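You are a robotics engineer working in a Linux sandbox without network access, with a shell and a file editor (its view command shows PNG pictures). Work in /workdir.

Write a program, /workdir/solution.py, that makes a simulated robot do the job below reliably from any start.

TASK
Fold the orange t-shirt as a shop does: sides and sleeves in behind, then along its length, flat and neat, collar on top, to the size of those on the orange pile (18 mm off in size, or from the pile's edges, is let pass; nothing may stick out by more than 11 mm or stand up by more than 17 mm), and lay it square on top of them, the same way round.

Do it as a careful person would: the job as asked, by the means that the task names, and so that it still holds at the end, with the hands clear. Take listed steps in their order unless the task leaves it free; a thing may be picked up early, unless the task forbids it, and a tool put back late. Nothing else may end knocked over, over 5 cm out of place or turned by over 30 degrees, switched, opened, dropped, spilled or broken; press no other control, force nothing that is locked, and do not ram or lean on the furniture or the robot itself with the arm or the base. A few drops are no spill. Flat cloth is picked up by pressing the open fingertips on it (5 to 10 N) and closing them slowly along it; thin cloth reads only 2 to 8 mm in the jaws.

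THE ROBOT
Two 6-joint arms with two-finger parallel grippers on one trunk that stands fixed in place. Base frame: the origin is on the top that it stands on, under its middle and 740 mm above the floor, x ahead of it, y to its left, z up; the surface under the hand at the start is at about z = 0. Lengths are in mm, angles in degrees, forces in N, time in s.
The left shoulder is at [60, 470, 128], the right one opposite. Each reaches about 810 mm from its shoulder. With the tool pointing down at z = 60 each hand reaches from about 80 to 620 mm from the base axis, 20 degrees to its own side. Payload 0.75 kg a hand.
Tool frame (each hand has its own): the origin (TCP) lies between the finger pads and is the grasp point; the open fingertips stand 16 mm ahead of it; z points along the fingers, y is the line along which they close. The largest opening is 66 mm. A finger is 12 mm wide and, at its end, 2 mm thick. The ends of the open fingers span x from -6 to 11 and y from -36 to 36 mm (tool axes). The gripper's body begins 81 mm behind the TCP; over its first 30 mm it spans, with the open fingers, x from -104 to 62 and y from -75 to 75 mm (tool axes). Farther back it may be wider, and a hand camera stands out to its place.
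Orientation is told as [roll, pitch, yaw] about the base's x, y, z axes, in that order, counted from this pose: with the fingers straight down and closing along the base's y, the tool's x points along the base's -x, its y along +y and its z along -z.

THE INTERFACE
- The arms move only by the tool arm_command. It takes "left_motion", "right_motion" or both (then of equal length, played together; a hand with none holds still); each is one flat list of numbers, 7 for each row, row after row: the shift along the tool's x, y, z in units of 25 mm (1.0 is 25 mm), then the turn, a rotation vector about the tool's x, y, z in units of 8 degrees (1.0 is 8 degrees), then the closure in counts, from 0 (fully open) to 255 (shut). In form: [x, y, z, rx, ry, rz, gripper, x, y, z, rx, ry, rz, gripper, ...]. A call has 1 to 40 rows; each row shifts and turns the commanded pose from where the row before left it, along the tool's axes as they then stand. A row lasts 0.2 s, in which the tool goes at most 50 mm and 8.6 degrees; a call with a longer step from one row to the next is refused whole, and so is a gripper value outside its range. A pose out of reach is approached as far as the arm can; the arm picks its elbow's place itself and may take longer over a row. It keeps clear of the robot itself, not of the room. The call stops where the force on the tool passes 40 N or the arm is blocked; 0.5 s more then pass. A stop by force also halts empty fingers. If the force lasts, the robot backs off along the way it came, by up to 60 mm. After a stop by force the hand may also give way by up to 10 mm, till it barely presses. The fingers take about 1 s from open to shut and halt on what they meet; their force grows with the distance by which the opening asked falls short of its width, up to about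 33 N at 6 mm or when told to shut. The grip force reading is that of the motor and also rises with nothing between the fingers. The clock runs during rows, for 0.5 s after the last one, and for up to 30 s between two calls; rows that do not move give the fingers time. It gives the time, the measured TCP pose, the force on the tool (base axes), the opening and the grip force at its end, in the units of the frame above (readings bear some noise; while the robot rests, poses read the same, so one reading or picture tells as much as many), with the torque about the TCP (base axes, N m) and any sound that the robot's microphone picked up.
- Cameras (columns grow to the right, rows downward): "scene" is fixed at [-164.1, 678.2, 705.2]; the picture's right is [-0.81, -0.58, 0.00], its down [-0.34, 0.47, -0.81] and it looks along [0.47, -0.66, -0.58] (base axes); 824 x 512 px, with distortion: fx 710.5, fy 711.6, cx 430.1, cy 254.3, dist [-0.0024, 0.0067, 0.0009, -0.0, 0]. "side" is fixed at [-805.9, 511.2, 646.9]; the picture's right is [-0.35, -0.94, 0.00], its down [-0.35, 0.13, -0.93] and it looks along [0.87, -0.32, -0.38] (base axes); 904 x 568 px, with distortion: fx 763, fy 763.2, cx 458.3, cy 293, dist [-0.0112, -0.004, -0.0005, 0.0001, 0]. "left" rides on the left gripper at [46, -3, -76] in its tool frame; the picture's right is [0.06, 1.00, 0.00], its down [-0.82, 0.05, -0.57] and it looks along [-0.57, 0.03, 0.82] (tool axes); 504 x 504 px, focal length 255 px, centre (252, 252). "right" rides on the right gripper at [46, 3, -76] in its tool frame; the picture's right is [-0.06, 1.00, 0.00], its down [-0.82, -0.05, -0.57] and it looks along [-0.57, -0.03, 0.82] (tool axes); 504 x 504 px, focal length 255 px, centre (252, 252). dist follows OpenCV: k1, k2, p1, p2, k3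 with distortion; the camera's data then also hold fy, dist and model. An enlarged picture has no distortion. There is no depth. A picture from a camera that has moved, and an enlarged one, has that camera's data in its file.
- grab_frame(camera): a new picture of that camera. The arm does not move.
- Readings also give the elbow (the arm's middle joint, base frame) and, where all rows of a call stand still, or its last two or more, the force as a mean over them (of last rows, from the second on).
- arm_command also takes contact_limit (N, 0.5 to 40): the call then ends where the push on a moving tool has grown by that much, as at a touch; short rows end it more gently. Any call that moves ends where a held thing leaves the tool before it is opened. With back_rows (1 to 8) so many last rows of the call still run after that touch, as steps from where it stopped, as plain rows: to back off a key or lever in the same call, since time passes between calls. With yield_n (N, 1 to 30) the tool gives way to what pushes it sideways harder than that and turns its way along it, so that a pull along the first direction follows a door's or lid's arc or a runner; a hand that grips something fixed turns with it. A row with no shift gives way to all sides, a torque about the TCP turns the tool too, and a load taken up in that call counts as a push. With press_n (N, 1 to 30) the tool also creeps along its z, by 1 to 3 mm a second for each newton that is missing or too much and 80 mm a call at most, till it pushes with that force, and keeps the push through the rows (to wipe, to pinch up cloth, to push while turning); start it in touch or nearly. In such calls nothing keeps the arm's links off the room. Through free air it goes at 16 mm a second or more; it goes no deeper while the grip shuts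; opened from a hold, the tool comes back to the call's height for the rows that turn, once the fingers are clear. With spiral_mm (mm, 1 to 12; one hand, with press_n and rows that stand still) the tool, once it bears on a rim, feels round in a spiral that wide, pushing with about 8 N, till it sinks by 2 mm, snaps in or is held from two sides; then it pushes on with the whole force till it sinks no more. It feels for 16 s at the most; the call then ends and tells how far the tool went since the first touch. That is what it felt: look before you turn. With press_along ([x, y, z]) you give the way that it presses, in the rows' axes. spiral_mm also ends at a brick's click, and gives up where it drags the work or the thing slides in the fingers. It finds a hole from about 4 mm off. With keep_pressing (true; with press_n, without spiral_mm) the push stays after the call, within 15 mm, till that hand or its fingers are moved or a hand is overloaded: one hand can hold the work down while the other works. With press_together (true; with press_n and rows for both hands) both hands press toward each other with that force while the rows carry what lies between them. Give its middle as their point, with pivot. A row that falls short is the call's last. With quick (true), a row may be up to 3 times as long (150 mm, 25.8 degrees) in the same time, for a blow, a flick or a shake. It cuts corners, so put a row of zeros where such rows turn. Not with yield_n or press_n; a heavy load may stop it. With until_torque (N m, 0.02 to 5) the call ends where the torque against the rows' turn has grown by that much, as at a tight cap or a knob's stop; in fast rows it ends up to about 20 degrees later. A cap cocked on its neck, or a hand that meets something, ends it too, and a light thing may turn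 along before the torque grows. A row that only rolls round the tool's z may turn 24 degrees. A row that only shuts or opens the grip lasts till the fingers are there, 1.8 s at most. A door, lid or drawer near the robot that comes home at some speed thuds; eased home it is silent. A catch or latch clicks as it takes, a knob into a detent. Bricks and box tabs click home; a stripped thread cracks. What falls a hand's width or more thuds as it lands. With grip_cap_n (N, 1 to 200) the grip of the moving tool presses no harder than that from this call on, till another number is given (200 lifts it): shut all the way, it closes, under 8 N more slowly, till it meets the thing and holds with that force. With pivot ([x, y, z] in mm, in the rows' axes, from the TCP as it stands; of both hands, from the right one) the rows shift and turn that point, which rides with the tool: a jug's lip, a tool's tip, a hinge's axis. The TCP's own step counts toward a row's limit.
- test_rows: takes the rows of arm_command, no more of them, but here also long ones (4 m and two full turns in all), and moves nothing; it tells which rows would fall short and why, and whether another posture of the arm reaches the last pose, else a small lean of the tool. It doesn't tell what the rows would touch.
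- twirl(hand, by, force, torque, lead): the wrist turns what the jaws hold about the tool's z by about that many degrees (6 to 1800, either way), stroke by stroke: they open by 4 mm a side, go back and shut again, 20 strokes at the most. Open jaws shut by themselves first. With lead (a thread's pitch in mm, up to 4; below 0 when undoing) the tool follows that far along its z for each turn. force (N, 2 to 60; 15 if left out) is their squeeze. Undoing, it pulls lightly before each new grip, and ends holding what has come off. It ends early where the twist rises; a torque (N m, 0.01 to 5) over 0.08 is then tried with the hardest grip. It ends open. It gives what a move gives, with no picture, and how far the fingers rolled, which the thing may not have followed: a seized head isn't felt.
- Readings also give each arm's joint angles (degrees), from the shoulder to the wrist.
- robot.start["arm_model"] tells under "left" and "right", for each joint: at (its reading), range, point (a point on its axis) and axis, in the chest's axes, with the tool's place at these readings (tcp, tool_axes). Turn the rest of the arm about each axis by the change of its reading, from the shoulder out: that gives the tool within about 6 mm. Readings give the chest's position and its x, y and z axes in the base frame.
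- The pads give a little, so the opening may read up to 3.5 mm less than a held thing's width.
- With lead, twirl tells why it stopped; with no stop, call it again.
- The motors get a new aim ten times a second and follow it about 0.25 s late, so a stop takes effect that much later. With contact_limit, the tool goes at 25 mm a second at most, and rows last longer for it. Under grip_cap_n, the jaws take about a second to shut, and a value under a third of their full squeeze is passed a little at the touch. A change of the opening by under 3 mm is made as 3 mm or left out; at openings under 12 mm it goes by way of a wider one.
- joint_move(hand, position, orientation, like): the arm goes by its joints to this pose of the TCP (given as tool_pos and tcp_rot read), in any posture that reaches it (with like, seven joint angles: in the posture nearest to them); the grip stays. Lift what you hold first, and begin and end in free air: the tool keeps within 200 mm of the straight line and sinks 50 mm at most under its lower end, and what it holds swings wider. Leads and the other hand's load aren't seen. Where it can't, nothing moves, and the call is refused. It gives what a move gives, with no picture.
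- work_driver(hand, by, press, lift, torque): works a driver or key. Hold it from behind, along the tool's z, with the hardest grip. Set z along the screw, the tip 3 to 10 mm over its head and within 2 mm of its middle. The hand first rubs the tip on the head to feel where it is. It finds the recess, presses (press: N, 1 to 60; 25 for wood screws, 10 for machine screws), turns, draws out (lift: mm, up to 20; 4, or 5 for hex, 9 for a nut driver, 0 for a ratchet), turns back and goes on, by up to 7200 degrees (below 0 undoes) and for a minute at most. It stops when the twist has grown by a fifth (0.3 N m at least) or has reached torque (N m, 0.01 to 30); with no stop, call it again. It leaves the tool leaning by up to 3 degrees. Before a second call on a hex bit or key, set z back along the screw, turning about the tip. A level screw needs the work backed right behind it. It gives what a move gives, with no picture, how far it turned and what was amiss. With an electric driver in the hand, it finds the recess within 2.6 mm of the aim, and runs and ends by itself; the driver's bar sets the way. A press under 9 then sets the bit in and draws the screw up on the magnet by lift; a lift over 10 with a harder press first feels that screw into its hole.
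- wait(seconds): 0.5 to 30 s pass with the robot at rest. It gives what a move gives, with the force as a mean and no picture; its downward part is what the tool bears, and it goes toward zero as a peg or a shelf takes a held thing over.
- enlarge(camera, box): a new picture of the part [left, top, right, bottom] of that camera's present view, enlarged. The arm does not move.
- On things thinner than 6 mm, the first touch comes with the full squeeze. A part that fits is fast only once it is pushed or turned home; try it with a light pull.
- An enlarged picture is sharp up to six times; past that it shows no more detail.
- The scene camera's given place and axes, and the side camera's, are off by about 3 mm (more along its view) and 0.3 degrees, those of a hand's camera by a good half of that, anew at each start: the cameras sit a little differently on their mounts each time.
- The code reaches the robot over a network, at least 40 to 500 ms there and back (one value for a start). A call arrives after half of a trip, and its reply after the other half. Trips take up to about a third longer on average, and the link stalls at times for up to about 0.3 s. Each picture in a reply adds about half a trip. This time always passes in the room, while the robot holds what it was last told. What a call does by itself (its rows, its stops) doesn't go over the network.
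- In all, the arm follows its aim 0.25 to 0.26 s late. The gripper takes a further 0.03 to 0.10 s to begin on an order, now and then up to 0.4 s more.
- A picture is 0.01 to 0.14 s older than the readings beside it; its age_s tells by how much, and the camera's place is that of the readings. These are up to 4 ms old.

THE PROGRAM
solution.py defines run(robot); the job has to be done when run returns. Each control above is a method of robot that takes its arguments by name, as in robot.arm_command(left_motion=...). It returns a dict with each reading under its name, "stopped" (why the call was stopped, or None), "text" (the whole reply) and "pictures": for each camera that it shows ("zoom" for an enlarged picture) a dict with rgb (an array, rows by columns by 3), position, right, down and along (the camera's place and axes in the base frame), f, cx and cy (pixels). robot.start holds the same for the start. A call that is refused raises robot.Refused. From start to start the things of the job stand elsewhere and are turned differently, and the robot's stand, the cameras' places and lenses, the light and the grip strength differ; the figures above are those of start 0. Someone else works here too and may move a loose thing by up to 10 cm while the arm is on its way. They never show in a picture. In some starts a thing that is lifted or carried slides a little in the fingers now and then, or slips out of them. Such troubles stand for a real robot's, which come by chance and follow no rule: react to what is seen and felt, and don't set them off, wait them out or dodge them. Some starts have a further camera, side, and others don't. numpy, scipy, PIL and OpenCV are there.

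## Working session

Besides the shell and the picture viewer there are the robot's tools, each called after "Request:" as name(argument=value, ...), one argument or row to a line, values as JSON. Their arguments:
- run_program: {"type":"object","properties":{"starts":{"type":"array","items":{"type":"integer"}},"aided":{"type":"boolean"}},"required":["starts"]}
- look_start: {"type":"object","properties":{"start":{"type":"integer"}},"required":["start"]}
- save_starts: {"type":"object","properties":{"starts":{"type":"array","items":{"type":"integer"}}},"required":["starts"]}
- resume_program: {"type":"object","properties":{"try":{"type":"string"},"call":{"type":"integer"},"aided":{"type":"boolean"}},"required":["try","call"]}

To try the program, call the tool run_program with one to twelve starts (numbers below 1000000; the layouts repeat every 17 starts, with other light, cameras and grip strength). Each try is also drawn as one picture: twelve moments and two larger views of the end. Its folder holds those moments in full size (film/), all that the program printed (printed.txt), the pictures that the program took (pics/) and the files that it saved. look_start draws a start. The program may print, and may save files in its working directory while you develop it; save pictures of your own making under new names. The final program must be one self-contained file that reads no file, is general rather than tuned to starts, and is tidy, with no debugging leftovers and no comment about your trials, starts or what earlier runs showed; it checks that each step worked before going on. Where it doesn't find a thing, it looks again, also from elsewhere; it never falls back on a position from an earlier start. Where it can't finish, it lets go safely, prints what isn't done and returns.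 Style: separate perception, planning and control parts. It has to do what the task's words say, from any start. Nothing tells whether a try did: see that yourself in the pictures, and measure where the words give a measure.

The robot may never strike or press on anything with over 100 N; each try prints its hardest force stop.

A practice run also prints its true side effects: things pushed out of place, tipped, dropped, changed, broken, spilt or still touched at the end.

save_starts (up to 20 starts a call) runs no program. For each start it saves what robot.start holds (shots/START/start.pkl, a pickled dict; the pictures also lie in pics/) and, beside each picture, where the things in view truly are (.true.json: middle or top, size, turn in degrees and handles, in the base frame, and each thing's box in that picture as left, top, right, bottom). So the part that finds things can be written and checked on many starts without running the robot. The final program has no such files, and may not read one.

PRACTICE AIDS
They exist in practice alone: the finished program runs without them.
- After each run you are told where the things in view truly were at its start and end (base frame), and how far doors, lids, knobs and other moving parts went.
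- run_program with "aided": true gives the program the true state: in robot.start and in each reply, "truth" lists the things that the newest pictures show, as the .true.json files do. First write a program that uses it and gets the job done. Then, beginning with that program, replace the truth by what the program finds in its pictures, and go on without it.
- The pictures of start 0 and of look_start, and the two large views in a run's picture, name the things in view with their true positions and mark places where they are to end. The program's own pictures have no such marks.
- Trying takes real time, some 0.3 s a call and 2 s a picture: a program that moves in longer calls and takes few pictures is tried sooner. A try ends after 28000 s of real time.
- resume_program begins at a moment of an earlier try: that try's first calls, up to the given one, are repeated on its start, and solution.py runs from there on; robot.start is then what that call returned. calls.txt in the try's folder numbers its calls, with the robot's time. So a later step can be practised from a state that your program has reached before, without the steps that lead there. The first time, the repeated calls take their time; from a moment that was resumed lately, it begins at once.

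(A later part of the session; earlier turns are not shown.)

```bash
cd /workdir && cat runs/018_start5/trace.txt | cut -c1-260; echo; tail -n 75 runs/018_start5/calls.txt | cut -c1-200
```

```text
# lay plan 40.0 37.4 -41.4
1 arm_command rows=10 t=292.1 real=6 {'quick': True} l:[265.7, -89.9, 74.1] F[-2.6, 6.2, 1.6] g65.8 r:[399.3, -180.9, 80.9] F[1.1, 1.6, 3.0] g65.8
2 arm_command rows=3 t=293.4 real=7 {} l:[265.1, -88.1, 22.9] F[8.2, -21.9, -0.2] g65.8 r:[399.6, -181.2, 44.7] F[1.1, 1.2, 3.2] g65.8
3 arm_command rows=4 t=294.8 real=21 {} l:[265.1, -86.2, 19.7] F[4.9, -16.6, 5.0] g65.8 r:[397.7, -181.8, 22.3] F[3.7, 0.7, 14.2] g65.8
4 arm_command rows=2 t=295.8 real=10 {} l:[265.7, -86.7, 19.3] F[2.5, -12.5, 10.9] g65.8
5 arm_command rows=2 t=296.8 real=8 {} l:[266.7, -87.8, 19.4] F[1.6, -7.8, 12.2] g65.8
6 arm_command rows=2 t=297.8 real=9 {} l:[267.1, -88.3, 19.3] F[3.1, -11.0, 15.6] g65.8
7 arm_command rows=8 t=301.4 real=55 {} l:[277.2, -85.4, 19.1] F[-0.7, 2.0, 11.8] g7.0 r:[398.2, -180.8, 22.3] F[3.4, 2.4, 13.2] g6.5
# pinched right [1.9, -1.1, -1.0] 6.5 [-14.6, 11.8] 12.0 left [-5.7, 1.3, -1.4] 7.0 [2.9, -2.4] 12.4
8 arm_command rows=37 t=309.4 real=93 {} l:[333.6, 334.2, 76.0] F[-6.8, 1.6, 0.7] g6.5 r:[359.9, 173.3, 76.8] F[-7.4, -13.5, 1.6] g6.2
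9 arm_command rows=4 t=310.9 real=15 {} l:[345.2, 339.0, 81.8] F[-7.5, 1.1, -1.8] g6.5 r:[370.2, 170.5, 82.2] F[-10.9, -16.4, -0.7] g6.2
# placed right [370.7, 179.1, 62.2] [-1.9, 1.0, 1.8] [12.3, 37.5] -3.9 left [343.5, 335.9, 64.1] [-1.7, 1.9, -0.1] [0.0, -15.0] -5.0
10 arm_command rows=4 t=317.7 real=74 {} l:[346.6, 341.5, 82.3] F[-5.6, 1.5, -2.2] g29.8 r:[372.7, 169.6, 82.7] F[-2.2, -2.9, 1.0] g30.5
11 arm_command rows=5 t=319.4 real=21 {} l:[346.7, 341.2, 145.3] F[-0.2, -0.2, -4.8] g29.8 r:[372.8, 168.1, 129.4] F[7.9, 13.5, -0.4] g30.5
12 arm_command rows=11 t=322.2 real=3 {'quick': True} l:[371.3, 185.1, 469.3] F[-2.9, 6.8, -8.6] g65.8 r:[182.4, -115.1, 464.1] F[4.4, 8.1, 8.5] g66.0
13 grab_frame {'camera': 'left'} real=1
14 grab_frame {'camera': 'right'} real=1
15 arm_command rows=7 t=324.7 real=2 {'quick': True} l:[295.5, 319.4, 408.3] F[5.1, -2.7, 5.9] g65.8 r:[328.7, -391.2, 563.4] F[-2.1, 0.5, -6.6] g66.0
16 grab_frame {'camera': 'left'} real=1
17 grab_frame {'camera': 'right'} real=1
18 arm_command rows=14 t=328.6 real=3 {'quick': True} l:[135.6, 224.0, 426.8] F[4.5, -3.0, 5.9] g65.8 r:[307.6, -179.7, 332.2] F[6.8, 2.3, 3.6] g66.0
19 grab_frame {'camera': 'left'} real=1
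20 grab_frame {'camera': 'right'} real=1
# packet 6 [-4.8, -6.8] -1.3 59.7
# truth [[186.0, 155.0, 57.0], [150.0, 305.0, 52.0], [217.0, 252.0, 46.0], [229.0, 228.0, 46.0], [161.0, 233.0, 45.0]] 30.0 76.0
# ptruth [266.0, 240.0, 31.0] 192.0
# ptruth [253.0, 241.0, 10.0] 189.0
# over [[-18, -13, -6, -14, -18, -18, -17, -9, -12, -16, -24], [-4, -2, 1, 3, 2, 0, 0, -25, -25, -25, -25], [-25, 8, 17, 19, 15, 11, 6, 3, 4, 3, -4], [-9, -25, -25, 4, 11, -25, 18, 23, 23, 13, -25]]
21 enlarge {'camera': 'scene', 'box': [0, 369, 328, 512]} real=2
22 enlarge {'camera': 'side', 'box': [322, 307, 585, 448]} real=2
# snap stacked
23 arm_command rows=11 t=332.5 real=4 {'quick': True} l:[235.3, 71.1, 138.3] F[-4.6, 10.7, -1.9] g39.8 r:[329.6, -444.4, 257.0] F[-4.9, 0.1, -4.6] g66.0
24 arm_command rows=4 t=333.9 real=2 {} l:[237.5, 68.6, 68.8] F[1.2, -2.4, 3.1] g39.8
25 arm_command rows=4 t=335.3 real=9 {} l:[231.8, 113.0, 51.1] F[3.6, -11.4, -1.7] g39.8
# pushed [4.1, 5.1, -0.9] [2.6, 0.6, 10.5] [-3.7, 21.7] -4.9
26 arm_command rows=5 t=336.9 real=15 {} l:[237.3, 94.5, 126.4] F[-1.2, 0.4, -4.1] g39.8
27 arm_command rows=6 t=338.8 real=3 {'quick': True} l:[179.3, 383.0, 140.7] F[2.1, -0.9, 3.5] g39.8 r:[330.2, -445.2, 257.9] F[-3.9, -0.5, -3.4] g66.0
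28 arm_command rows=4 t=340.4 real=1 {} l:[179.3, 383.4, 79.7] F[0.1, 0.4, 3.6] g39.8 ["left hand out of reach, approached as far as the arm can: row 4 (row 4: the arm would meet the robot's body; short by 10.0 mm and 0.0 degrees)"]
29 arm_command rows=4 t=341.2 real=1 {} l:[178.9, 383.3, 79.3] F[0.1, 1.2, 2.1] g39.8 ["left hand out of reach, approached as far as the arm can: row 1 (row 1: the arm would meet the robot's body; short by 13.0 mm and 0.0 degrees)"]
30 arm_command rows=3 t=342.5 real=4 {} l:[182.9, 345.4, 70.2] F[-3.1, 3.4, 0.2] g39.8
# pushed [2.2, 4.6, -10.7] [6.3, 0.1, -7.2] [2.7, -15.7] -3.0
31 arm_command rows=5 t=344.1 real=7 {} l:[179.3, 365.1, 156.8] F[-0.5, 0.0, -4.6] g39.8
32 arm_command rows=10 t=346.8 real=2 {'quick': True} l:[372.0, 180.2, 492.2] F[-4.1, 9.6, -12.8] g65.8 r:[292.0, -132.3, 347.3] F[-6.1, -5.1, -4.9] g66.0
33 grab_frame {'camera': 'left'} real=1
34 grab_frame {'camera': 'right'} real=1
35 arm_command rows=8 t=349.6 real=2 {'quick': True} l:[295.6, 313.6, 430.7] F[5.8, -2.4, 8.0] g65.8 r:[224.4, -149.6, 529.3] F[-1.6, -6.8, -12.6] g66.0
36 grab_frame {'camera': 'left'} real=1
37 grab_frame {'camera': 'right'} real=1
38 arm_command rows=14 t=353.4 real=4 {'quick': True} l:[134.4, 221.7, 449.1] F[5.5, -2.8, 6.7] g65.8 r:[364.8, -167.6, 475.8] F[-9.9, -4.0, -10.4] g66.0
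39 grab_frame {'camera': 'left'} real=2
40 grab_frame {'camera': 'right'} real=1
# packet 6 [-5.0, -8.3] -2.5 59.7
# truth [[182.0, 158.0, 56.0], [150.0, 308.0, 52.0], [217.0, 254.0, 46.0], [229.0, 230.0, 46.0], [160.0, 236.0, 44.0]] 30.0 76.0
# ptruth [266.0, 241.0, 31.0] 192.0
# over [[-17, -11, -10, -14, -17, -18, -16, -6, -10, -14, -22], [-6, -5, 1, 0, 2, 0, 0, -25, -25, -25, -25], [-25, 8, 11, 13, 8, 8, 4, 3, 3, 2, -6], [-8, -25, -25, 6, 11, 15, 17, 19, 21, 11, -25]]
41 enlarge {'camera': 'scene', 'box': [0, 369, 328, 512]} real=2
42 enlarge {'camera': 'side', 'box': [322, 307, 585, 448]} real=2
# snap stacked
# push plan [-124.8, 41.6] 36.6 left [-106.0, 70.0]
43 arm_command rows=8 t=356.7 real=3 {'quick': True} l:[112.3, 324.1, 161.3] F[1.0, -3.8, 3.9] g65.8 r:[333.6, -444.9, 258.5] F[7.1, 0.0, 4.7] g66.0
44 arm_command rows=6 t=358.5 real=2 {} l:[113.7, 321.8, 55.2] F[0.0, 0.1, 3.8] g65.8
45 arm_command rows=10 t=359.3 real=1 {} l:[113.9, 321.4, 54.4] F[0.4, -1.6, 3.8] g65.8 ["left hand out of reach, approached as far as the arm can: row 1 (row 1: the arm would meet the robot's body; short by 13.0 mm and 0.0 degrees)"]
46 arm_command rows=9 t=360.1 real=1 {} l:[113.9, 321.5, 54.3] F[-0.1, -0.5, 3.4] g65.8 ["left hand out of reach, approached as far as the arm can: row 1 (row 1: the arm would meet the robot's body; short by 20.0 mm and 0.0 degrees)"]
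47 arm_command rows=8 t=362.4 real=43 {} l:[249.8, 259.7, 50.0] F[-5.6, 4.3, 2.1] g65.8
# pushed [6.2, 9.3, -24.1] [10.4, 6.5, -25.6] [18.0, -12.7] -1.1
48 arm_command rows=8 t=364.6 real=18 {} l:[234.1, 270.3, 184.9] F[-0.5, -0.3, -4.9] g65.8
49 arm_command rows=10 t=367.3 real=3 {'quick': True} l:[402.9, 141.3, 390.4] F[-12.5, 5.4, -9.8] g65.8 r:[249.9, -137.3, 533.1] F[-4.2, -2.8, -8.8] g66.0
50 grab_frame {'camera': 'left'} real=1
51 grab_frame {'camera': 'right'} real=1
52 arm_command rows=6 t=369.6 real=2 {'quick': True} l:[306.9, 130.6, 483.5] F[5.4, -6.9, 10.5] g65.8 r:[274.0, -151.6, 496.8] F[-2.0, -6.9, -12.2] g66.0
53 grab_frame {'camera': 'left'} real=1
54 grab_frame {'camera': 'right'} real=1
# pileat [366.7, 192.9] -171.7 60.1 4
# truth [[283.0, 109.0, 56.0], [256.0, 258.0, 52.0], [319.0, 204.0, 46.0], [331.0, 180.0, 46.0], [262.0, 188.0, 45.0]] 30.0 76.0
55 enlarge {'camera': 'scene', 'box': [0, 311, 282, 512]} real=2
56 enlarge {'camera': 'side', 'box': [405, 309, 669, 452]} real=1
# snap back
# push plan [-32.1, -26.3] 1.9 left [-32.1, -26.3]
57 arm_command rows=16 t=374.3 real=4 {'quick': True} l:[242.4, 41.5, 193.0] F[0.1, 3.0, 0.6] g65.8 r:[332.9, -443.8, 256.4] F[6.8, -0.2, 4.1] g66.0
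58 arm_command rows=6 t=376.1 real=2 {} l:[239.4, 41.2, 85.5] F[1.1, -1.9, 3.5] g65.8
59 arm_command rows=8 t=378.3 real=10 {} l:[296.1, 110.8, 17.9] F[1.7, -3.9, -0.1] g65.8
# pushed [15.3, 19.0, -54.2] [2.6, 2.7, 5.8] [13.1, 17.6] -3.3
60 arm_command rows=9 t=380.7 real=7 {} l:[286.0, 95.2, 177.0] F[-0.5, -0.4, -4.6] g65.8
61 arm_command rows=8 t=383.0 real=2 {'quick': True} l:[384.9, 178.1, 421.2] F[3.1, -7.6, 6.0] g65.8 r:[320.8, -124.1, 456.7] F[-5.4, -4.1, -6.5] g66.0
62 grab_frame {'camera': 'left'} real=1
63 grab_frame {'camera': 'right'} real=1
64 arm_command rows=8 t=385.6 real=2 {'quick': True} l:[361.8, 278.0, 391.9] F[-8.1, 5.1, -11.7] g65.8 r:[273.9, -150.6, 496.6] F[-3.4, -7.1, -12.8] g66.0
65 grab_frame {'camera': 'left'} real=1
66 grab_frame {'camera': 'right'} real=1
# pileat [401.1, 228.6] -175.0 58.6 4
# truth [[311.0, 151.0, 55.0], [294.0, 302.0, 51.0], [354.0, 244.0, 46.0], [364.0, 219.0, 46.0], [295.0, 231.0, 44.0]] 30.0 76.0
# ptruth [399.0, 231.0, 31.0] 188.0
# ptruth [356.0, 251.0, 10.0] 186.0
67 enlarge {'camera': 'scene', 'box': [0, 317, 233, 512]} real=2
68 enlarge {'camera': 'side', 'box': [420, 301, 675, 435]} real=2
# snap back
# home 8.3 -4.7
# push plan [-87.7, -102.7] 0.8 left [-87.7, -102.7]
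69 arm_command rows=7 t=388.6 real=3 {'quick': True} l:[264.9, 81.6, 192.7] F[0.2, -2.1, 3.8] g65.8 r:[336.7, -444.9, 258.7] F[7.1, -0.3, 4.0] g66.0
70 arm_command rows=6 t=390.4 real=2 {} l:[265.6, 82.1, 84.9] F[0.9, -2.0, 3.3] g65.8
71 arm_command rows=12 t=393.4 real=46 {} l:[368.7, 223.5, 15.2] F[0.9, -10.0, 3.0] g65.8
# pushed [14.7, 19.7, -54.6] [8.3, 11.1, 8.4] [14.1, 16.9] -0.2
72 arm_command rows=9 t=395.8 real=36 {} l:[363.9, 218.1, 177.8] F[0.4, 1.2, -5.2] g65.8
73 arm_command rows=8 t=397.8 real=4 {'quick': True} l:[451.6, 293.1, 392.3] F[5.9, -3.3, 5.1] g65.8 r:[358.9, -197.0, 393.9] F[-5.1, -3.3, -6.1] g66.0 ['left hand out of reach, approached as far as the arm can: row 5 (row 5: joint 5 at its end (1 is at the sh
74 arm_command rows=3 t=398.6 real=1 {'quick': True} l:[449.0, 300.1, 401.6] F[-3.7, 0.8, -3.5] g65.8 r:[336.5, -150.2, 429.2] F[-5.0, -2.7, -6.5] g66.0 ['left hand out of reach, approached as far as the arm can: row 1 (row 1: joint 5 at its end (1 is at the s
75 arm_command rows=2 t=399.4 real=1 {} l:[448.9, 303.5, 403.1] F[7.1, -4.4, 5.7] g65.8 r:[319.9, -125.6, 454.0] F[-4.5, -3.3, -5.2] g66.0 ['left hand out of reach, approached as far as the arm can: row 1 (row 1: joint 5 at its end (1 is at the shoulder); shor
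76 arm_command rows=1 t=400.2 real=1 {} l:[448.9, 303.5, 403.0] F[7.7, -3.7, 4.9] g65.8 r:[319.8, -125.5, 454.7] F[-5.0, -4.5, -5.7] g66.0
77 grab_frame {'camera': 'left'} real=1
78 grab_frame {'camera': 'right'} real=1
79 arm_command rows=7 t=402.1 real=2 {'quick': True} l:[456.0, 326.3, 304.8] F[1.4, -1.0, 4.0] g65.8 r:[226.1, -123.6, 494.5] F[-3.4, -5.1, -9.6] g66.0 ['left hand out of reach, approached as far as the arm can: row 4 (row 4: joint 5 at its end (1 is at the sh
80 arm_command rows=3 t=403.3 real=1 {'quick': True} l:[457.5, 319.1, 286.1] F[1.7, -2.1, 4.2] g65.8 r:[195.4, -144.2, 514.2] F[-1.9, -6.0, -13.0] g66.0
81 grab_frame {'camera': 'left'} real=1
82 grab_frame {'camera': 'right'} real=1
# pileat [487.0, 306.5] 170.6 64.8 4
# truth [[374.0, 264.0, 54.0], [409.0, 412.0, 50.0], [447.0, 337.0, 47.0], [448.0, 310.0, 46.0], [387.0, 344.0, 44.0]] 31.0 74.0
# ptruth [484.0, 309.0, 31.0] 169.0
# ptruth [456.0, 354.0, 10.0] 165.0
83 enlarge {'camera': 'scene', 'box': [0, 328, 126, 512]} real=1
84 enlarge {'camera': 'side', 'box': [456, 285, 691, 402]} real=1
# snap back
# push plan [12.5, -30.4] 0.6 left [12.5, -30.4]
85 arm_command rows=8 t=405.3 real=1 {'quick': True} l:[467.5, 296.9, 262.8] F[-1.9, 2.4, -0.2] g65.8 r:[275.5, -184.3, 460.5] F[5.3, 7.3, 11.9] g66.0 ['left hand out of reach, approached as far as the arm can: row 2 (row 2: joint 5 at its end (1 is at the sho
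86 arm_command rows=6 t=406.5 real=1 {'quick': True} l:[479.3, 223.9, 196.3] F[-12.4, 11.0, -4.6] g65.8 r:[356.2, -316.8, 357.8] F[7.1, 2.8, 5.9] g66.0 ['left hand out of reach, approached as far as the arm can: row 3 (row 3: joint 5 at its end (1 is at the sh
87 arm_command rows=3 t=407.9 real=1 {'quick': True} l:[467.7, 154.5, 132.3] F[-5.1, 5.1, -2.6] g65.8 r:[332.4, -441.2, 257.2] F[7.4, 1.1, 3.6] g66.0
88 arm_command rows=6 t=409.7 real=2 {} l:[474.0, 156.4, 34.5] F[1.8, -3.0, 3.5] g65.8
89 arm_command rows=6 t=411.5 real=10 {} l:[495.0, 197.9, 16.5] F[12.7, -16.4, 2.0] g65.8
# pushed [32.7, -9.0, -4.7] [8.9, 10.3, 6.4] [3.6, 21.7] -1.2
90 arm_command rows=7 t=413.5 real=15 {} l:[490.7, 188.7, 121.5] F[0.8, 1.0, -3.6] g65.8
91 arm_command rows=8 t=414.9 real=2 {'quick': True} l:[496.4, 243.0, 256.2] F[0.1, 1.4, -4.0] g65.8 r:[370.9, -301.9, 323.6] F[-5.3, -0.9, -4.3] g66.0 ['left hand out of reach, approached as far as the arm can: row 3 (row 3: joint 5 at its end (1 is at the sh
92 arm_command rows=5 t=415.9 real=1 {'quick': True} l:[473.5, 281.3, 340.4] F[-5.3, 3.3, -5.1] g65.8 r:[356.7, -197.6, 393.0] F[-5.7, -2.9, -5.2] g66.0 ['left hand out of reach, approached as far as the arm can: row 2 (row 2: joint 5 at its end (1 is at the s
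93 arm_command rows=3 t=417.2 real=1 {'quick': True} l:[435.6, 306.6, 405.4] F[4.9, -2.3, 1.7] g65.8 r:[322.7, -127.7, 455.3] F[-5.1, -3.2, -6.3] g66.0
94 grab_frame {'camera': 'left'} real=2
95 grab_frame {'camera': 'right'} real=1
96 arm_command rows=7 t=419.4 real=2 {'quick': True} l:[444.6, 341.1, 298.1] F[2.0, -0.6, 3.5] g65.8 r:[205.4, -135.0, 509.9] F[-2.8, -5.6, -13.0] g66.0 ['left hand out of reach, approached as far as the arm can: row 5 (row 5: joint 5 at its end (1 is at the s
97 arm_command rows=2 t=420.4 real=1 {'quick': True} l:[444.5, 335.9, 293.6] F[1.8, -1.8, 3.5] g65.8 r:[194.9, -144.3, 516.3] F[-1.8, -6.1, -13.0] g66.0
98 grab_frame {'camera': 'left'} real=1
99 grab_frame {'camera': 'right'} real=1
# pileat [486.2, 317.4] 167.1 59.5 4
# truth [[375.0, 271.0, 55.0], [406.0, 421.0, 50.0], [446.0, 346.0, 47.0], [448.0, 320.0, 46.0], [386.0, 352.0, 44.0]] 30.0 75.0
# ptruth [484.0, 317.0, 31.0] 170.0
# ptruth [456.0, 359.0, 10.0] 166.0
100 enlarge {'camera': 'scene', 'box': [0, 334, 118, 512]} real=1
101 enlarge {'camera': 'side', 'box': [453, 284, 687, 399]} real=1
# snap back
# push plan [11.1, -19.1] 0.7 left [11.1, -19.1]
102 arm_command rows=8 t=422.5 real=2 {'quick': True} l:[458.6, 291.6, 255.0] F[-11.1, 9.7, -4.6] g65.8 r:[314.0, -220.9, 430.2] F[5.5, 6.3, 9.0] g66.0 ['left hand out of reach, approached as far as the arm can: row 3 (row 3: joint 5 at its end (1 is at the sh
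103 arm_command rows=5 t=424.4 real=2 {'quick': True} l:[458.1, 165.6, 151.7] F[-3.9, 3.6, -0.3] g65.8 r:[335.2, -446.2, 257.2] F[7.5, -0.1, 4.1] g66.0
104 arm_command rows=6 t=426.4 real=2 {} l:[456.3, 163.0, 49.0] F[3.1, -2.2, 2.7] g65.8
105 arm_command rows=7 t=428.5 real=7 {} l:[491.1, 190.7, 18.2] F[10.0, -15.9, 5.9] g65.5
# pushed [58.5, -9.2, -18.7] [23.3, 13.0, 5.5] [4.9, 21.4] 2.7
106 arm_command rows=7 t=430.5 real=14 {} l:[482.1, 203.4, 128.8] F[1.3, -1.3, -4.9] g65.8
107 arm_command rows=8 t=432.0 real=5 {'quick': True} l:[487.5, 270.8, 287.1] F[11.6, -7.1, 5.5] g65.8 r:[370.0, -246.8, 358.2] F[-5.6, -3.2, -5.6] g66.0 ['left hand out of reach, approached as far as the arm can: row 4 (row 4: joint 5 at its end (1 is at the 
108 arm_command rows=4 t=432.8 real=1 {'quick': True} l:[474.6, 286.5, 326.0] F[6.9, -3.6, 1.7] g65.8 r:[358.5, -197.2, 392.1] F[-4.6, -2.5, -5.7] g66.0 ['left hand out of reach, approached as far as the arm can: row 1 (row 1: joint 5 at its end (1 is at the s
109 arm_command rows=3 t=434.0 real=1 {'quick': True} l:[451.6, 301.9, 370.6] F[8.6, -4.8, 6.9] g65.8 r:[321.1, -125.8, 455.1] F[-3.3, -3.2, -2.5] g66.0 ['left hand out of reach, approached as far as the arm can: row 2 (row 2: joint 5 at its end (1 is at the s
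110 arm_command rows=1 t=434.9 real=1 {} l:[451.5, 302.0, 370.7] F[8.8, -4.7, 6.5] g65.8 r:[321.1, -125.2, 456.0] F[-0.7, 0.3, 0.2] g66.0
111 grab_frame {'camera': 'left'} real=1
112 grab_frame {'camera': 'right'} real=1
113 arm_command rows=7 t=436.3 real=1 {'quick': True} l:[451.6, 320.4, 324.9] F[3.9, -1.8, 3.5] g65.8 r:[276.0, -115.2, 473.1] F[-4.3, -5.7, -7.2] g66.0 ['left hand out of reach, approached as far as the arm can: row 2 (row 2: joint 5 at its end (1 is at the s
114 arm_command rows=5 t=437.2 real=1 {'quick': True} l:[447.9, 326.3, 302.1] F[1.4, -1.0, 4.5] g65.8 r:[251.8, -118.7, 483.5] F[-3.6, -5.6, -10.2] g66.0 ['left hand out of reach, approached as far as the arm can: row 1 (row 1: joint 5 at its end (1 is at the 
115 arm_command rows=4 t=438.1 real=1 {'quick': True} l:[446.6, 328.7, 283.2] F[2.9, -1.5, 3.9] g65.8 r:[229.2, -123.3, 494.5] F[-4.2, -6.0, -9.5] g66.0 ['left hand out of reach, approached as far as the arm can: row 1 (row 1: joint 5 at its end (1 is at the s
116 arm_command rows=3 t=439.1 real=1 {'quick': True} l:[444.9, 326.1, 270.8] F[1.9, -1.3, 4.0] g65.8 r:[208.3, -134.6, 507.0] F[-2.6, -5.2, -9.5] g66.0 ['left hand out of reach, approached as far as the arm can: row 1 (row 1: joint 5 at its end (1 is at the s
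117 arm_command rows=2 t=440.1 real=1 {'quick': True} l:[444.7, 322.0, 267.3] F[1.5, -1.3, 4.0] g65.8 r:[196.0, -143.6, 514.7] F[-1.6, -6.1, -13.3] g66.0
118 grab_frame {'camera': 'left'} real=2
119 grab_frame {'camera': 'right'} real=1
# pileat [485.3, 321.1] 165.0 60.6 4
# truth [[375.0, 275.0, 55.0], [406.0, 424.0, 50.0], [446.0, 350.0, 47.0], [448.0, 323.0, 46.0], [386.0, 356.0, 44.0]] 31.0 77.0
# ptruth [484.0, 321.0, 31.0] 170.0
# ptruth [456.0, 360.0, 10.0] 166.0
120 enlarge {'camera': 'scene', 'box': [0, 336, 116, 512]} real=1
121 enlarge {'camera': 'side', 'box': [452, 283, 685, 398]} real=2
# snap back
# push plan [10.0, -15.3] 5.2 left [5.5, -16.8]
122 arm_command rows=8 t=443.4 real=2 {'quick': True} l:[450.7, 141.1, 148.9] F[-3.5, 5.1, 0.2] g65.8 r:[346.7, -414.5, 280.9] F[7.4, 0.9, 4.2] g66.0 ['left hand out of reach, approached as far as the arm can: row 7 (row 7: joint 5 at its end (1 is at the shou
123 arm_command rows=1 t=444.3 real=1 {} l:[447.2, 129.2, 140.7] F[2.6, -1.8, 1.1] g65.8 r:[335.0, -442.5, 258.6] F[6.0, 0.6, 3.6] g66.0 ['left hand out of reach, approached as far as the arm can: row 1 (row 1: joint 5 at its end (1 is at the shoulder); short 
124 arm_command rows=6 t=446.2 real=2 {} l:[433.3, 125.2, 28.2] F[0.1, 0.4, -1.0] g65.8
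125 arm_command rows=6 t=448.0 real=6 {} l:[468.3, 190.7, 19.3] F[8.7, -16.3, 5.6] g65.8
# pushed [48.9, 38.7, 2.5] [20.1, 20.1, 5.3] [5.7, 21.3] 2.4
126 arm_command rows=6 t=449.8 real=21 {} l:[488.2, 197.0, 133.3] F[-14.0, 9.9, -5.2] g65.8
127 arm_command rows=8 t=451.9 real=3 {'quick': True} l:[445.6, 331.0, 401.8] F[10.7, -4.5, 10.4] g65.8 r:[320.0, -126.9, 456.8] F[-5.1, -3.8, -6.0] g66.0 ['left hand out of reach, approached as far as the arm can: row 7 (row 7: joint 5 at its end (1 is at the
128 arm_command rows=1 t=452.7 real=1 {} l:[445.6, 330.9, 401.8] F[10.6, -4.3, 10.7] g65.8 r:[320.1, -126.4, 457.5] F[-5.0, -3.7, -6.3] g66.0
129 grab_frame {'camera': 'left'} real=1
130 grab_frame {'camera': 'right'} real=1
131 arm_command rows=7 t=454.8 real=2 {'quick': True} l:[444.9, 343.9, 298.5] F[4.0, -1.8, 3.8] g65.8 r:[229.6, -123.5, 496.8] F[-1.1, -3.1, -2.5] g66.0 ['left hand out of reach, approached as far as the arm can: row 4 (row 4: joint 5 at its end (1 is at the s
132 arm_command rows=3 t=456.0 real=1 {'quick': True} l:[447.0, 333.2, 282.5] F[0.8, -1.1, 2.8] g65.8 r:[196.4, -143.7, 516.7] F[-2.2, -6.0, -13.9] g66.0
133 grab_frame {'camera': 'left'} real=1
134 grab_frame {'camera': 'right'} real=1
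# pileat [485.8, 321.2] 164.1 62.9 4
# truth [[375.0, 275.0, 55.0], [406.0, 424.0, 50.0], [446.0, 350.0, 47.0], [448.0, 323.0, 46.0], [386.0, 356.0, 44.0]] 31.0 77.0
# ptruth [484.0, 321.0, 31.0] 170.0
# ptruth [456.0, 360.0, 10.0] 166.0
135 enlarge {'camera': 'scene', 'box': [0, 336, 116, 512]} real=2
136 enlarge {'camera': 'side', 'box': [452, 283, 685, 398]} real=2
# snap back
# push plan [10.7, -14.8] 5.3 left [6.2, -16.5]
137 arm_command rows=8 t=459.1 real=2 {'quick': True} l:[448.0, 129.1, 153.0] F[-1.9, 1.8, 1.0] g65.8 r:[332.3, -447.3, 258.6] F[6.3, 0.6, 3.9] g66.0 ['left hand out of reach, approached as far as the arm can: row 8 (row 8: joint 5 at its end (1 is at the shou
138 arm_command rows=6 t=460.9 real=2 {} l:[434.3, 122.8, 34.3] F[10.4, -11.1, 0.1] g65.8
139 arm_command rows=6 t=462.7 real=6 {} l:[472.3, 190.8, 19.4] F[9.8, -13.9, 5.3] g65.8
# pushed [51.3, 40.7, -3.5] [19.4, 19.5, 5.4] [6.0, 21.2] 2.1
140 arm_command rows=7 t=464.7 real=25 {} l:[493.6, 197.1, 138.2] F[-14.2, 9.9, -4.0] g65.8
141 arm_command rows=8 t=466.7 real=4 {'quick': True} l:[461.5, 326.4, 380.4] F[6.0, -1.9, 1.8] g65.8 r:[338.7, -151.7, 430.2] F[-3.4, -2.6, -4.1] g66.0 ['left hand out of reach, approached as far as the arm can: row 6 (row 6: joint 5 at its end (1 is at the s
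142 arm_command rows=2 t=467.8 real=1 {} l:[444.1, 339.3, 408.9] F[-4.4, 1.6, -8.3] g65.8 r:[323.0, -126.4, 453.7] F[-4.7, -4.7, -5.7] g66.0
143 grab_frame {'camera': 'left'} real=1
144 grab_frame {'camera': 'right'} real=1
145 arm_command rows=7 t=469.9 real=2 {'quick': True} l:[445.5, 347.1, 289.6] F[2.1, -0.3, 4.0] g65.8 r:[207.7, -135.0, 508.5] F[-3.2, -6.5, -13.4] g66.0 ['left hand out of reach, approached as far as the arm can: row 5 (row 5: joint 5 at its end (1 is at the 
146 arm_command rows=2 t=470.9 real=1 {'quick': True} l:[445.0, 341.1, 285.2] F[2.0, -1.8, 4.0] g65.8 r:[196.3, -143.8, 515.5] F[-1.3, -6.3, -13.3] g66.0
147 grab_frame {'camera': 'left'} real=1
148 grab_frame {'camera': 'right'} real=1
# pileat [486.5, 321.9] 165.1 60.2 4
# truth [[375.0, 275.0, 55.0], [406.0, 424.0, 50.0], [446.0, 350.0, 47.0], [448.0, 323.0, 46.0], [386.0, 356.0, 44.0]] 31.0 77.0
# ptruth [484.0, 321.0, 31.0] 170.0
# ptruth [456.0, 360.0, 10.0] 166.0
149 enlarge {'camera': 'scene', 'box': [0, 336, 115, 512]} real=2
150 enlarge {'camera': 'side', 'box': [453, 283, 685, 398]} real=2
# snap back
# push plan [10.7, -13.9] 5.2 left [6.5, -15.6]
151 arm_command rows=8 t=473.9 real=2 {'quick': True} l:[460.3, 162.6, 170.4] F[-6.1, 6.1, -1.0] g65.8 r:[348.2, -418.6, 284.5] F[8.2, 0.6, 4.5] g66.0 ['left hand out of reach, approached as far as the arm can: row 7 (row 7: joint 5 at its end (1 is at the sho
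152 arm_command rows=1 t=474.7 real=1 {} l:[455.3, 145.2, 164.3] F[-1.5, 0.5, 1.7] g65.8 r:[335.4, -445.6, 259.5] F[6.8, 0.6, 3.3] g66.0
153 arm_command rows=6 t=476.5 real=2 {} l:[439.3, 134.6, 46.2] F[6.3, -7.4, -0.1] g65.8
154 arm_command rows=6 t=478.3 real=5 {} l:[477.3, 189.3, 19.5] F[9.8, -14.9, 7.9] g66.0
# pushed [53.3, 31.6, -15.3] [19.8, 22.9, 5.4] [5.7, 21.3] 4.7
155 arm_command rows=7 t=480.3 real=21 {} l:[500.8, 200.9, 146.7] F[-14.2, 10.2, -4.3] g65.8
156 arm_command rows=8 t=482.0 real=2 {'quick': True} l:[483.8, 307.2, 335.4] F[-7.1, 2.7, -6.5] g65.8 r:[361.3, -200.7, 391.2] F[-5.1, -2.3, -5.8] g66.0 ['left hand out of reach, approached as far as the arm can: row 5 (row 5: joint 5 at its end (1 is at the 
157 arm_command rows=3 t=482.9 real=1 {'quick': True} l:[468.1, 319.8, 366.3] F[11.6, -4.3, 8.8] g65.8 r:[339.5, -151.4, 429.5] F[-4.1, -3.4, -4.4] g66.0 ['left hand out of reach, approached as far as the arm can: row 1 (row 1: joint 5 at its end (1 is at the 
158 arm_command rows=2 t=483.9 real=1 {} l:[454.9, 330.8, 390.3] F[11.0, -4.1, 8.5] g65.8 r:[322.8, -124.7, 452.2] F[-5.5, -4.1, -6.0] g66.0
159 grab_frame {'camera': 'left'} real=1
160 grab_frame {'camera': 'right'} real=1
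161 arm_command rows=7 t=485.4 real=2 {'quick': True} l:[454.9, 336.2, 338.4] F[9.7, -4.3, 7.9] g65.8 r:[276.8, -114.6, 471.2] F[-4.5, -4.8, -8.4] g66.0 ['left hand out of reach, approached as far as the arm can: row 2 (row 2: joint 5 at its end (1 is at the s
162 arm_command rows=5 t=486.5 real=1 {'quick': True} l:[450.5, 341.4, 300.8] F[0.4, -1.4, 3.6] g65.8 r:[228.1, -122.4, 493.4] F[-4.4, -6.6, -11.5] g66.0 ['left hand out of reach, approached as far as the arm can: row 2 (row 2: joint 5 at its end (1 is at the 
163 arm_command rows=3 t=487.7 real=1 {'quick': True} l:[449.8, 330.7, 284.7] F[1.9, -2.0, 3.5] g65.8 r:[196.0, -143.7, 512.5] F[-1.8, -6.3, -13.1] g66.0
164 grab_frame {'camera': 'left'} real=1
165 grab_frame {'camera': 'right'} real=1
# pileat [487.4, 322.6] 165.6 59.6 4
# truth [[375.0, 275.0, 55.0], [406.0, 424.0, 50.0], [446.0, 350.0, 47.0], [448.0, 323.0, 46.0], [386.0, 356.0, 44.0]] 31.0 78.0
# ptruth [484.0, 321.0, 31.0] 170.0
# ptruth [456.0, 360.0, 10.0] 166.0
166 enlarge {'camera': 'scene', 'box': [0, 336, 114, 512]} real=2
167 enlarge {'camera': 'side', 'box': [453, 283, 685, 398]} real=1
# snap back
# home 17.7 -24.1
168 arm_command rows=19 t=493.1 real=4 {'quick': True} l:[513.1, 329.5, 439.3] F[6.6, -0.7, 4.3] g65.8 r:[352.6, -144.9, 535.7] F[-5.2, -4.0, -6.9] g66.0
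169 grab_frame {'camera': 'left'} real=2
170 grab_frame {'camera': 'right'} real=1
171 arm_command rows=6 t=495.0 real=2 {'quick': True} l:[425.6, 281.7, 466.3] F[-3.5, 1.4, -2.0] g65.8 r:[350.4, -282.9, 496.0] F[7.3, 1.3, 6.7] g66.0 ['left hand out of reach, approached as far as the arm can: row 4 (row 4: the arm is stretched; short by 7.0 
172 arm_command rows=2 t=496.1 real=2 {} l:[423.4, 283.6, 466.1] F[-2.6, 0.2, -1.7] g65.8 r:[339.5, -309.0, 495.9] F[7.3, 0.8, 6.4] g66.0 ['left hand out of reach, approached as far as the arm can: row 1 (row 1: the arm is stretched; short by 25.0 mm and 7.0 d
173 arm_command rows=1 t=496.9 real=1 {} l:[423.2, 283.6, 466.4] F[-1.3, 1.1, -0.7] g65.8 r:[339.3, -309.0, 495.9] F[7.2, 1.5, 6.6] g66.0
174 grab_frame {'camera': 'left'} real=1
175 grab_frame {'camera': 'right'} real=1
176 arm_command rows=9 t=499.7 real=2 {'quick': True} l:[530.9, 424.0, 358.2] F[-2.2, 0.0, 0.7] g65.8 r:[240.1, -166.9, 395.1] F[3.5, 4.8, 4.6] g66.0
177 grab_frame {'camera': 'left'} real=1
178 grab_frame {'camera': 'right'} real=1
# packet 6 [-3.5, -5.8] -1.1 61.1
# truth [[375.0, 275.0, 55.0], [406.0, 424.0, 50.0], [446.0, 350.0, 47.0], [448.0, 323.0, 46.0], [386.0, 356.0, 44.0]] 31.0 78.0
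# ptruth [484.0, 321.0, 31.0] 170.0
# ptruth [456.0, 360.0, 10.0] 166.0
# over [[-1, 3, 19, 24, 29, 30, 28, 29, 11, 3, -2], [15, -25, -25, -25, -25, -25, -25, -25, -25, -25, -25], [3, 37, 38, 34, 29, 23, 23, 18, 16, -25, 12], [-25, -25, 34, -25, -25, -25, -25, 30, 26, 15, 3]]
179 enlarge {'camera': 'scene', 'box': [0, 336, 114, 512]} real=1
180 enlarge {'camera': 'side', 'box': [453, 283, 685, 398]} real=1
# snap stacked

255 430.5 s arm_command
256 432.0 s arm_command
257 432.8 s arm_command
258 434.0 s arm_command
259 434.9 s arm_command
260 435.0 s grab_frame
261 435.1 s grab_frame
262 436.3 s arm_command
263 437.2 s arm_command
264 438.1 s arm_command
265 439.1 s arm_command
266 440.1 s arm_command
267 440.2 s grab_frame
268 440.4 s grab_frame
269 440.7 s enlarge
270 440.9 s enlarge
271 443.4 s arm_command
272 444.3 s arm_command
273 446.2 s arm_command
274 448.0 s arm_command
275 449.8 s arm_command
276 451.9 s arm_command
277 452.7 s arm_command
278 452.8 s grab_frame
279 452.9 s grab_frame
280 454.8 s arm_command
281 456.0 s arm_command
282 456.1 s grab_frame
283 456.3 s grab_frame
284 456.6 s enlarge
285 456.8 s enlarge
286 459.1 s arm_command
287 460.9 s arm_command
288 462.7 s arm_command
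289 464.7 s arm_command
290 466.7 s arm_command
291 467.8 s arm_command
292 467.9 s grab_frame
293 468.1 s grab_frame
294 469.9 s arm_command
295 470.9 s arm_command
296 471.0 s grab_frame
297 471.2 s grab_frame
298 471.5 s enlarge
299 471.7 s enlarge
300 473.9 s arm_command
301 474.7 s arm_command
302 476.5 s arm_command
303 478.3 s arm_command
304 480.3 s arm_command
305 482.0 s arm_command
306 482.9 s arm_command
307 483.9 s arm_command
308 484.0 s grab_frame
309 484.2 s grab_frame
310 485.4 s arm_command
311 486.5 s arm_command
312 487.7 s arm_command
313 487.8 s grab_frame
314 488.0 s grab_frame
315 488.3 s enlarge
316 488.5 s enlarge
317 493.1 s arm_command
318 493.2 s grab_frame
319 493.4 s grab_frame
320 495.0 s arm_command
321 496.1 s arm_command
322 496.9 s arm_command
323 497.0 s grab_frame
324 497.2 s grab_frame
325 499.7 s arm_command
326 499.8 s grab_frame
327 500.0 s grab_frame
328 500.4 s enlarge
329 500.6 s enlarge
```

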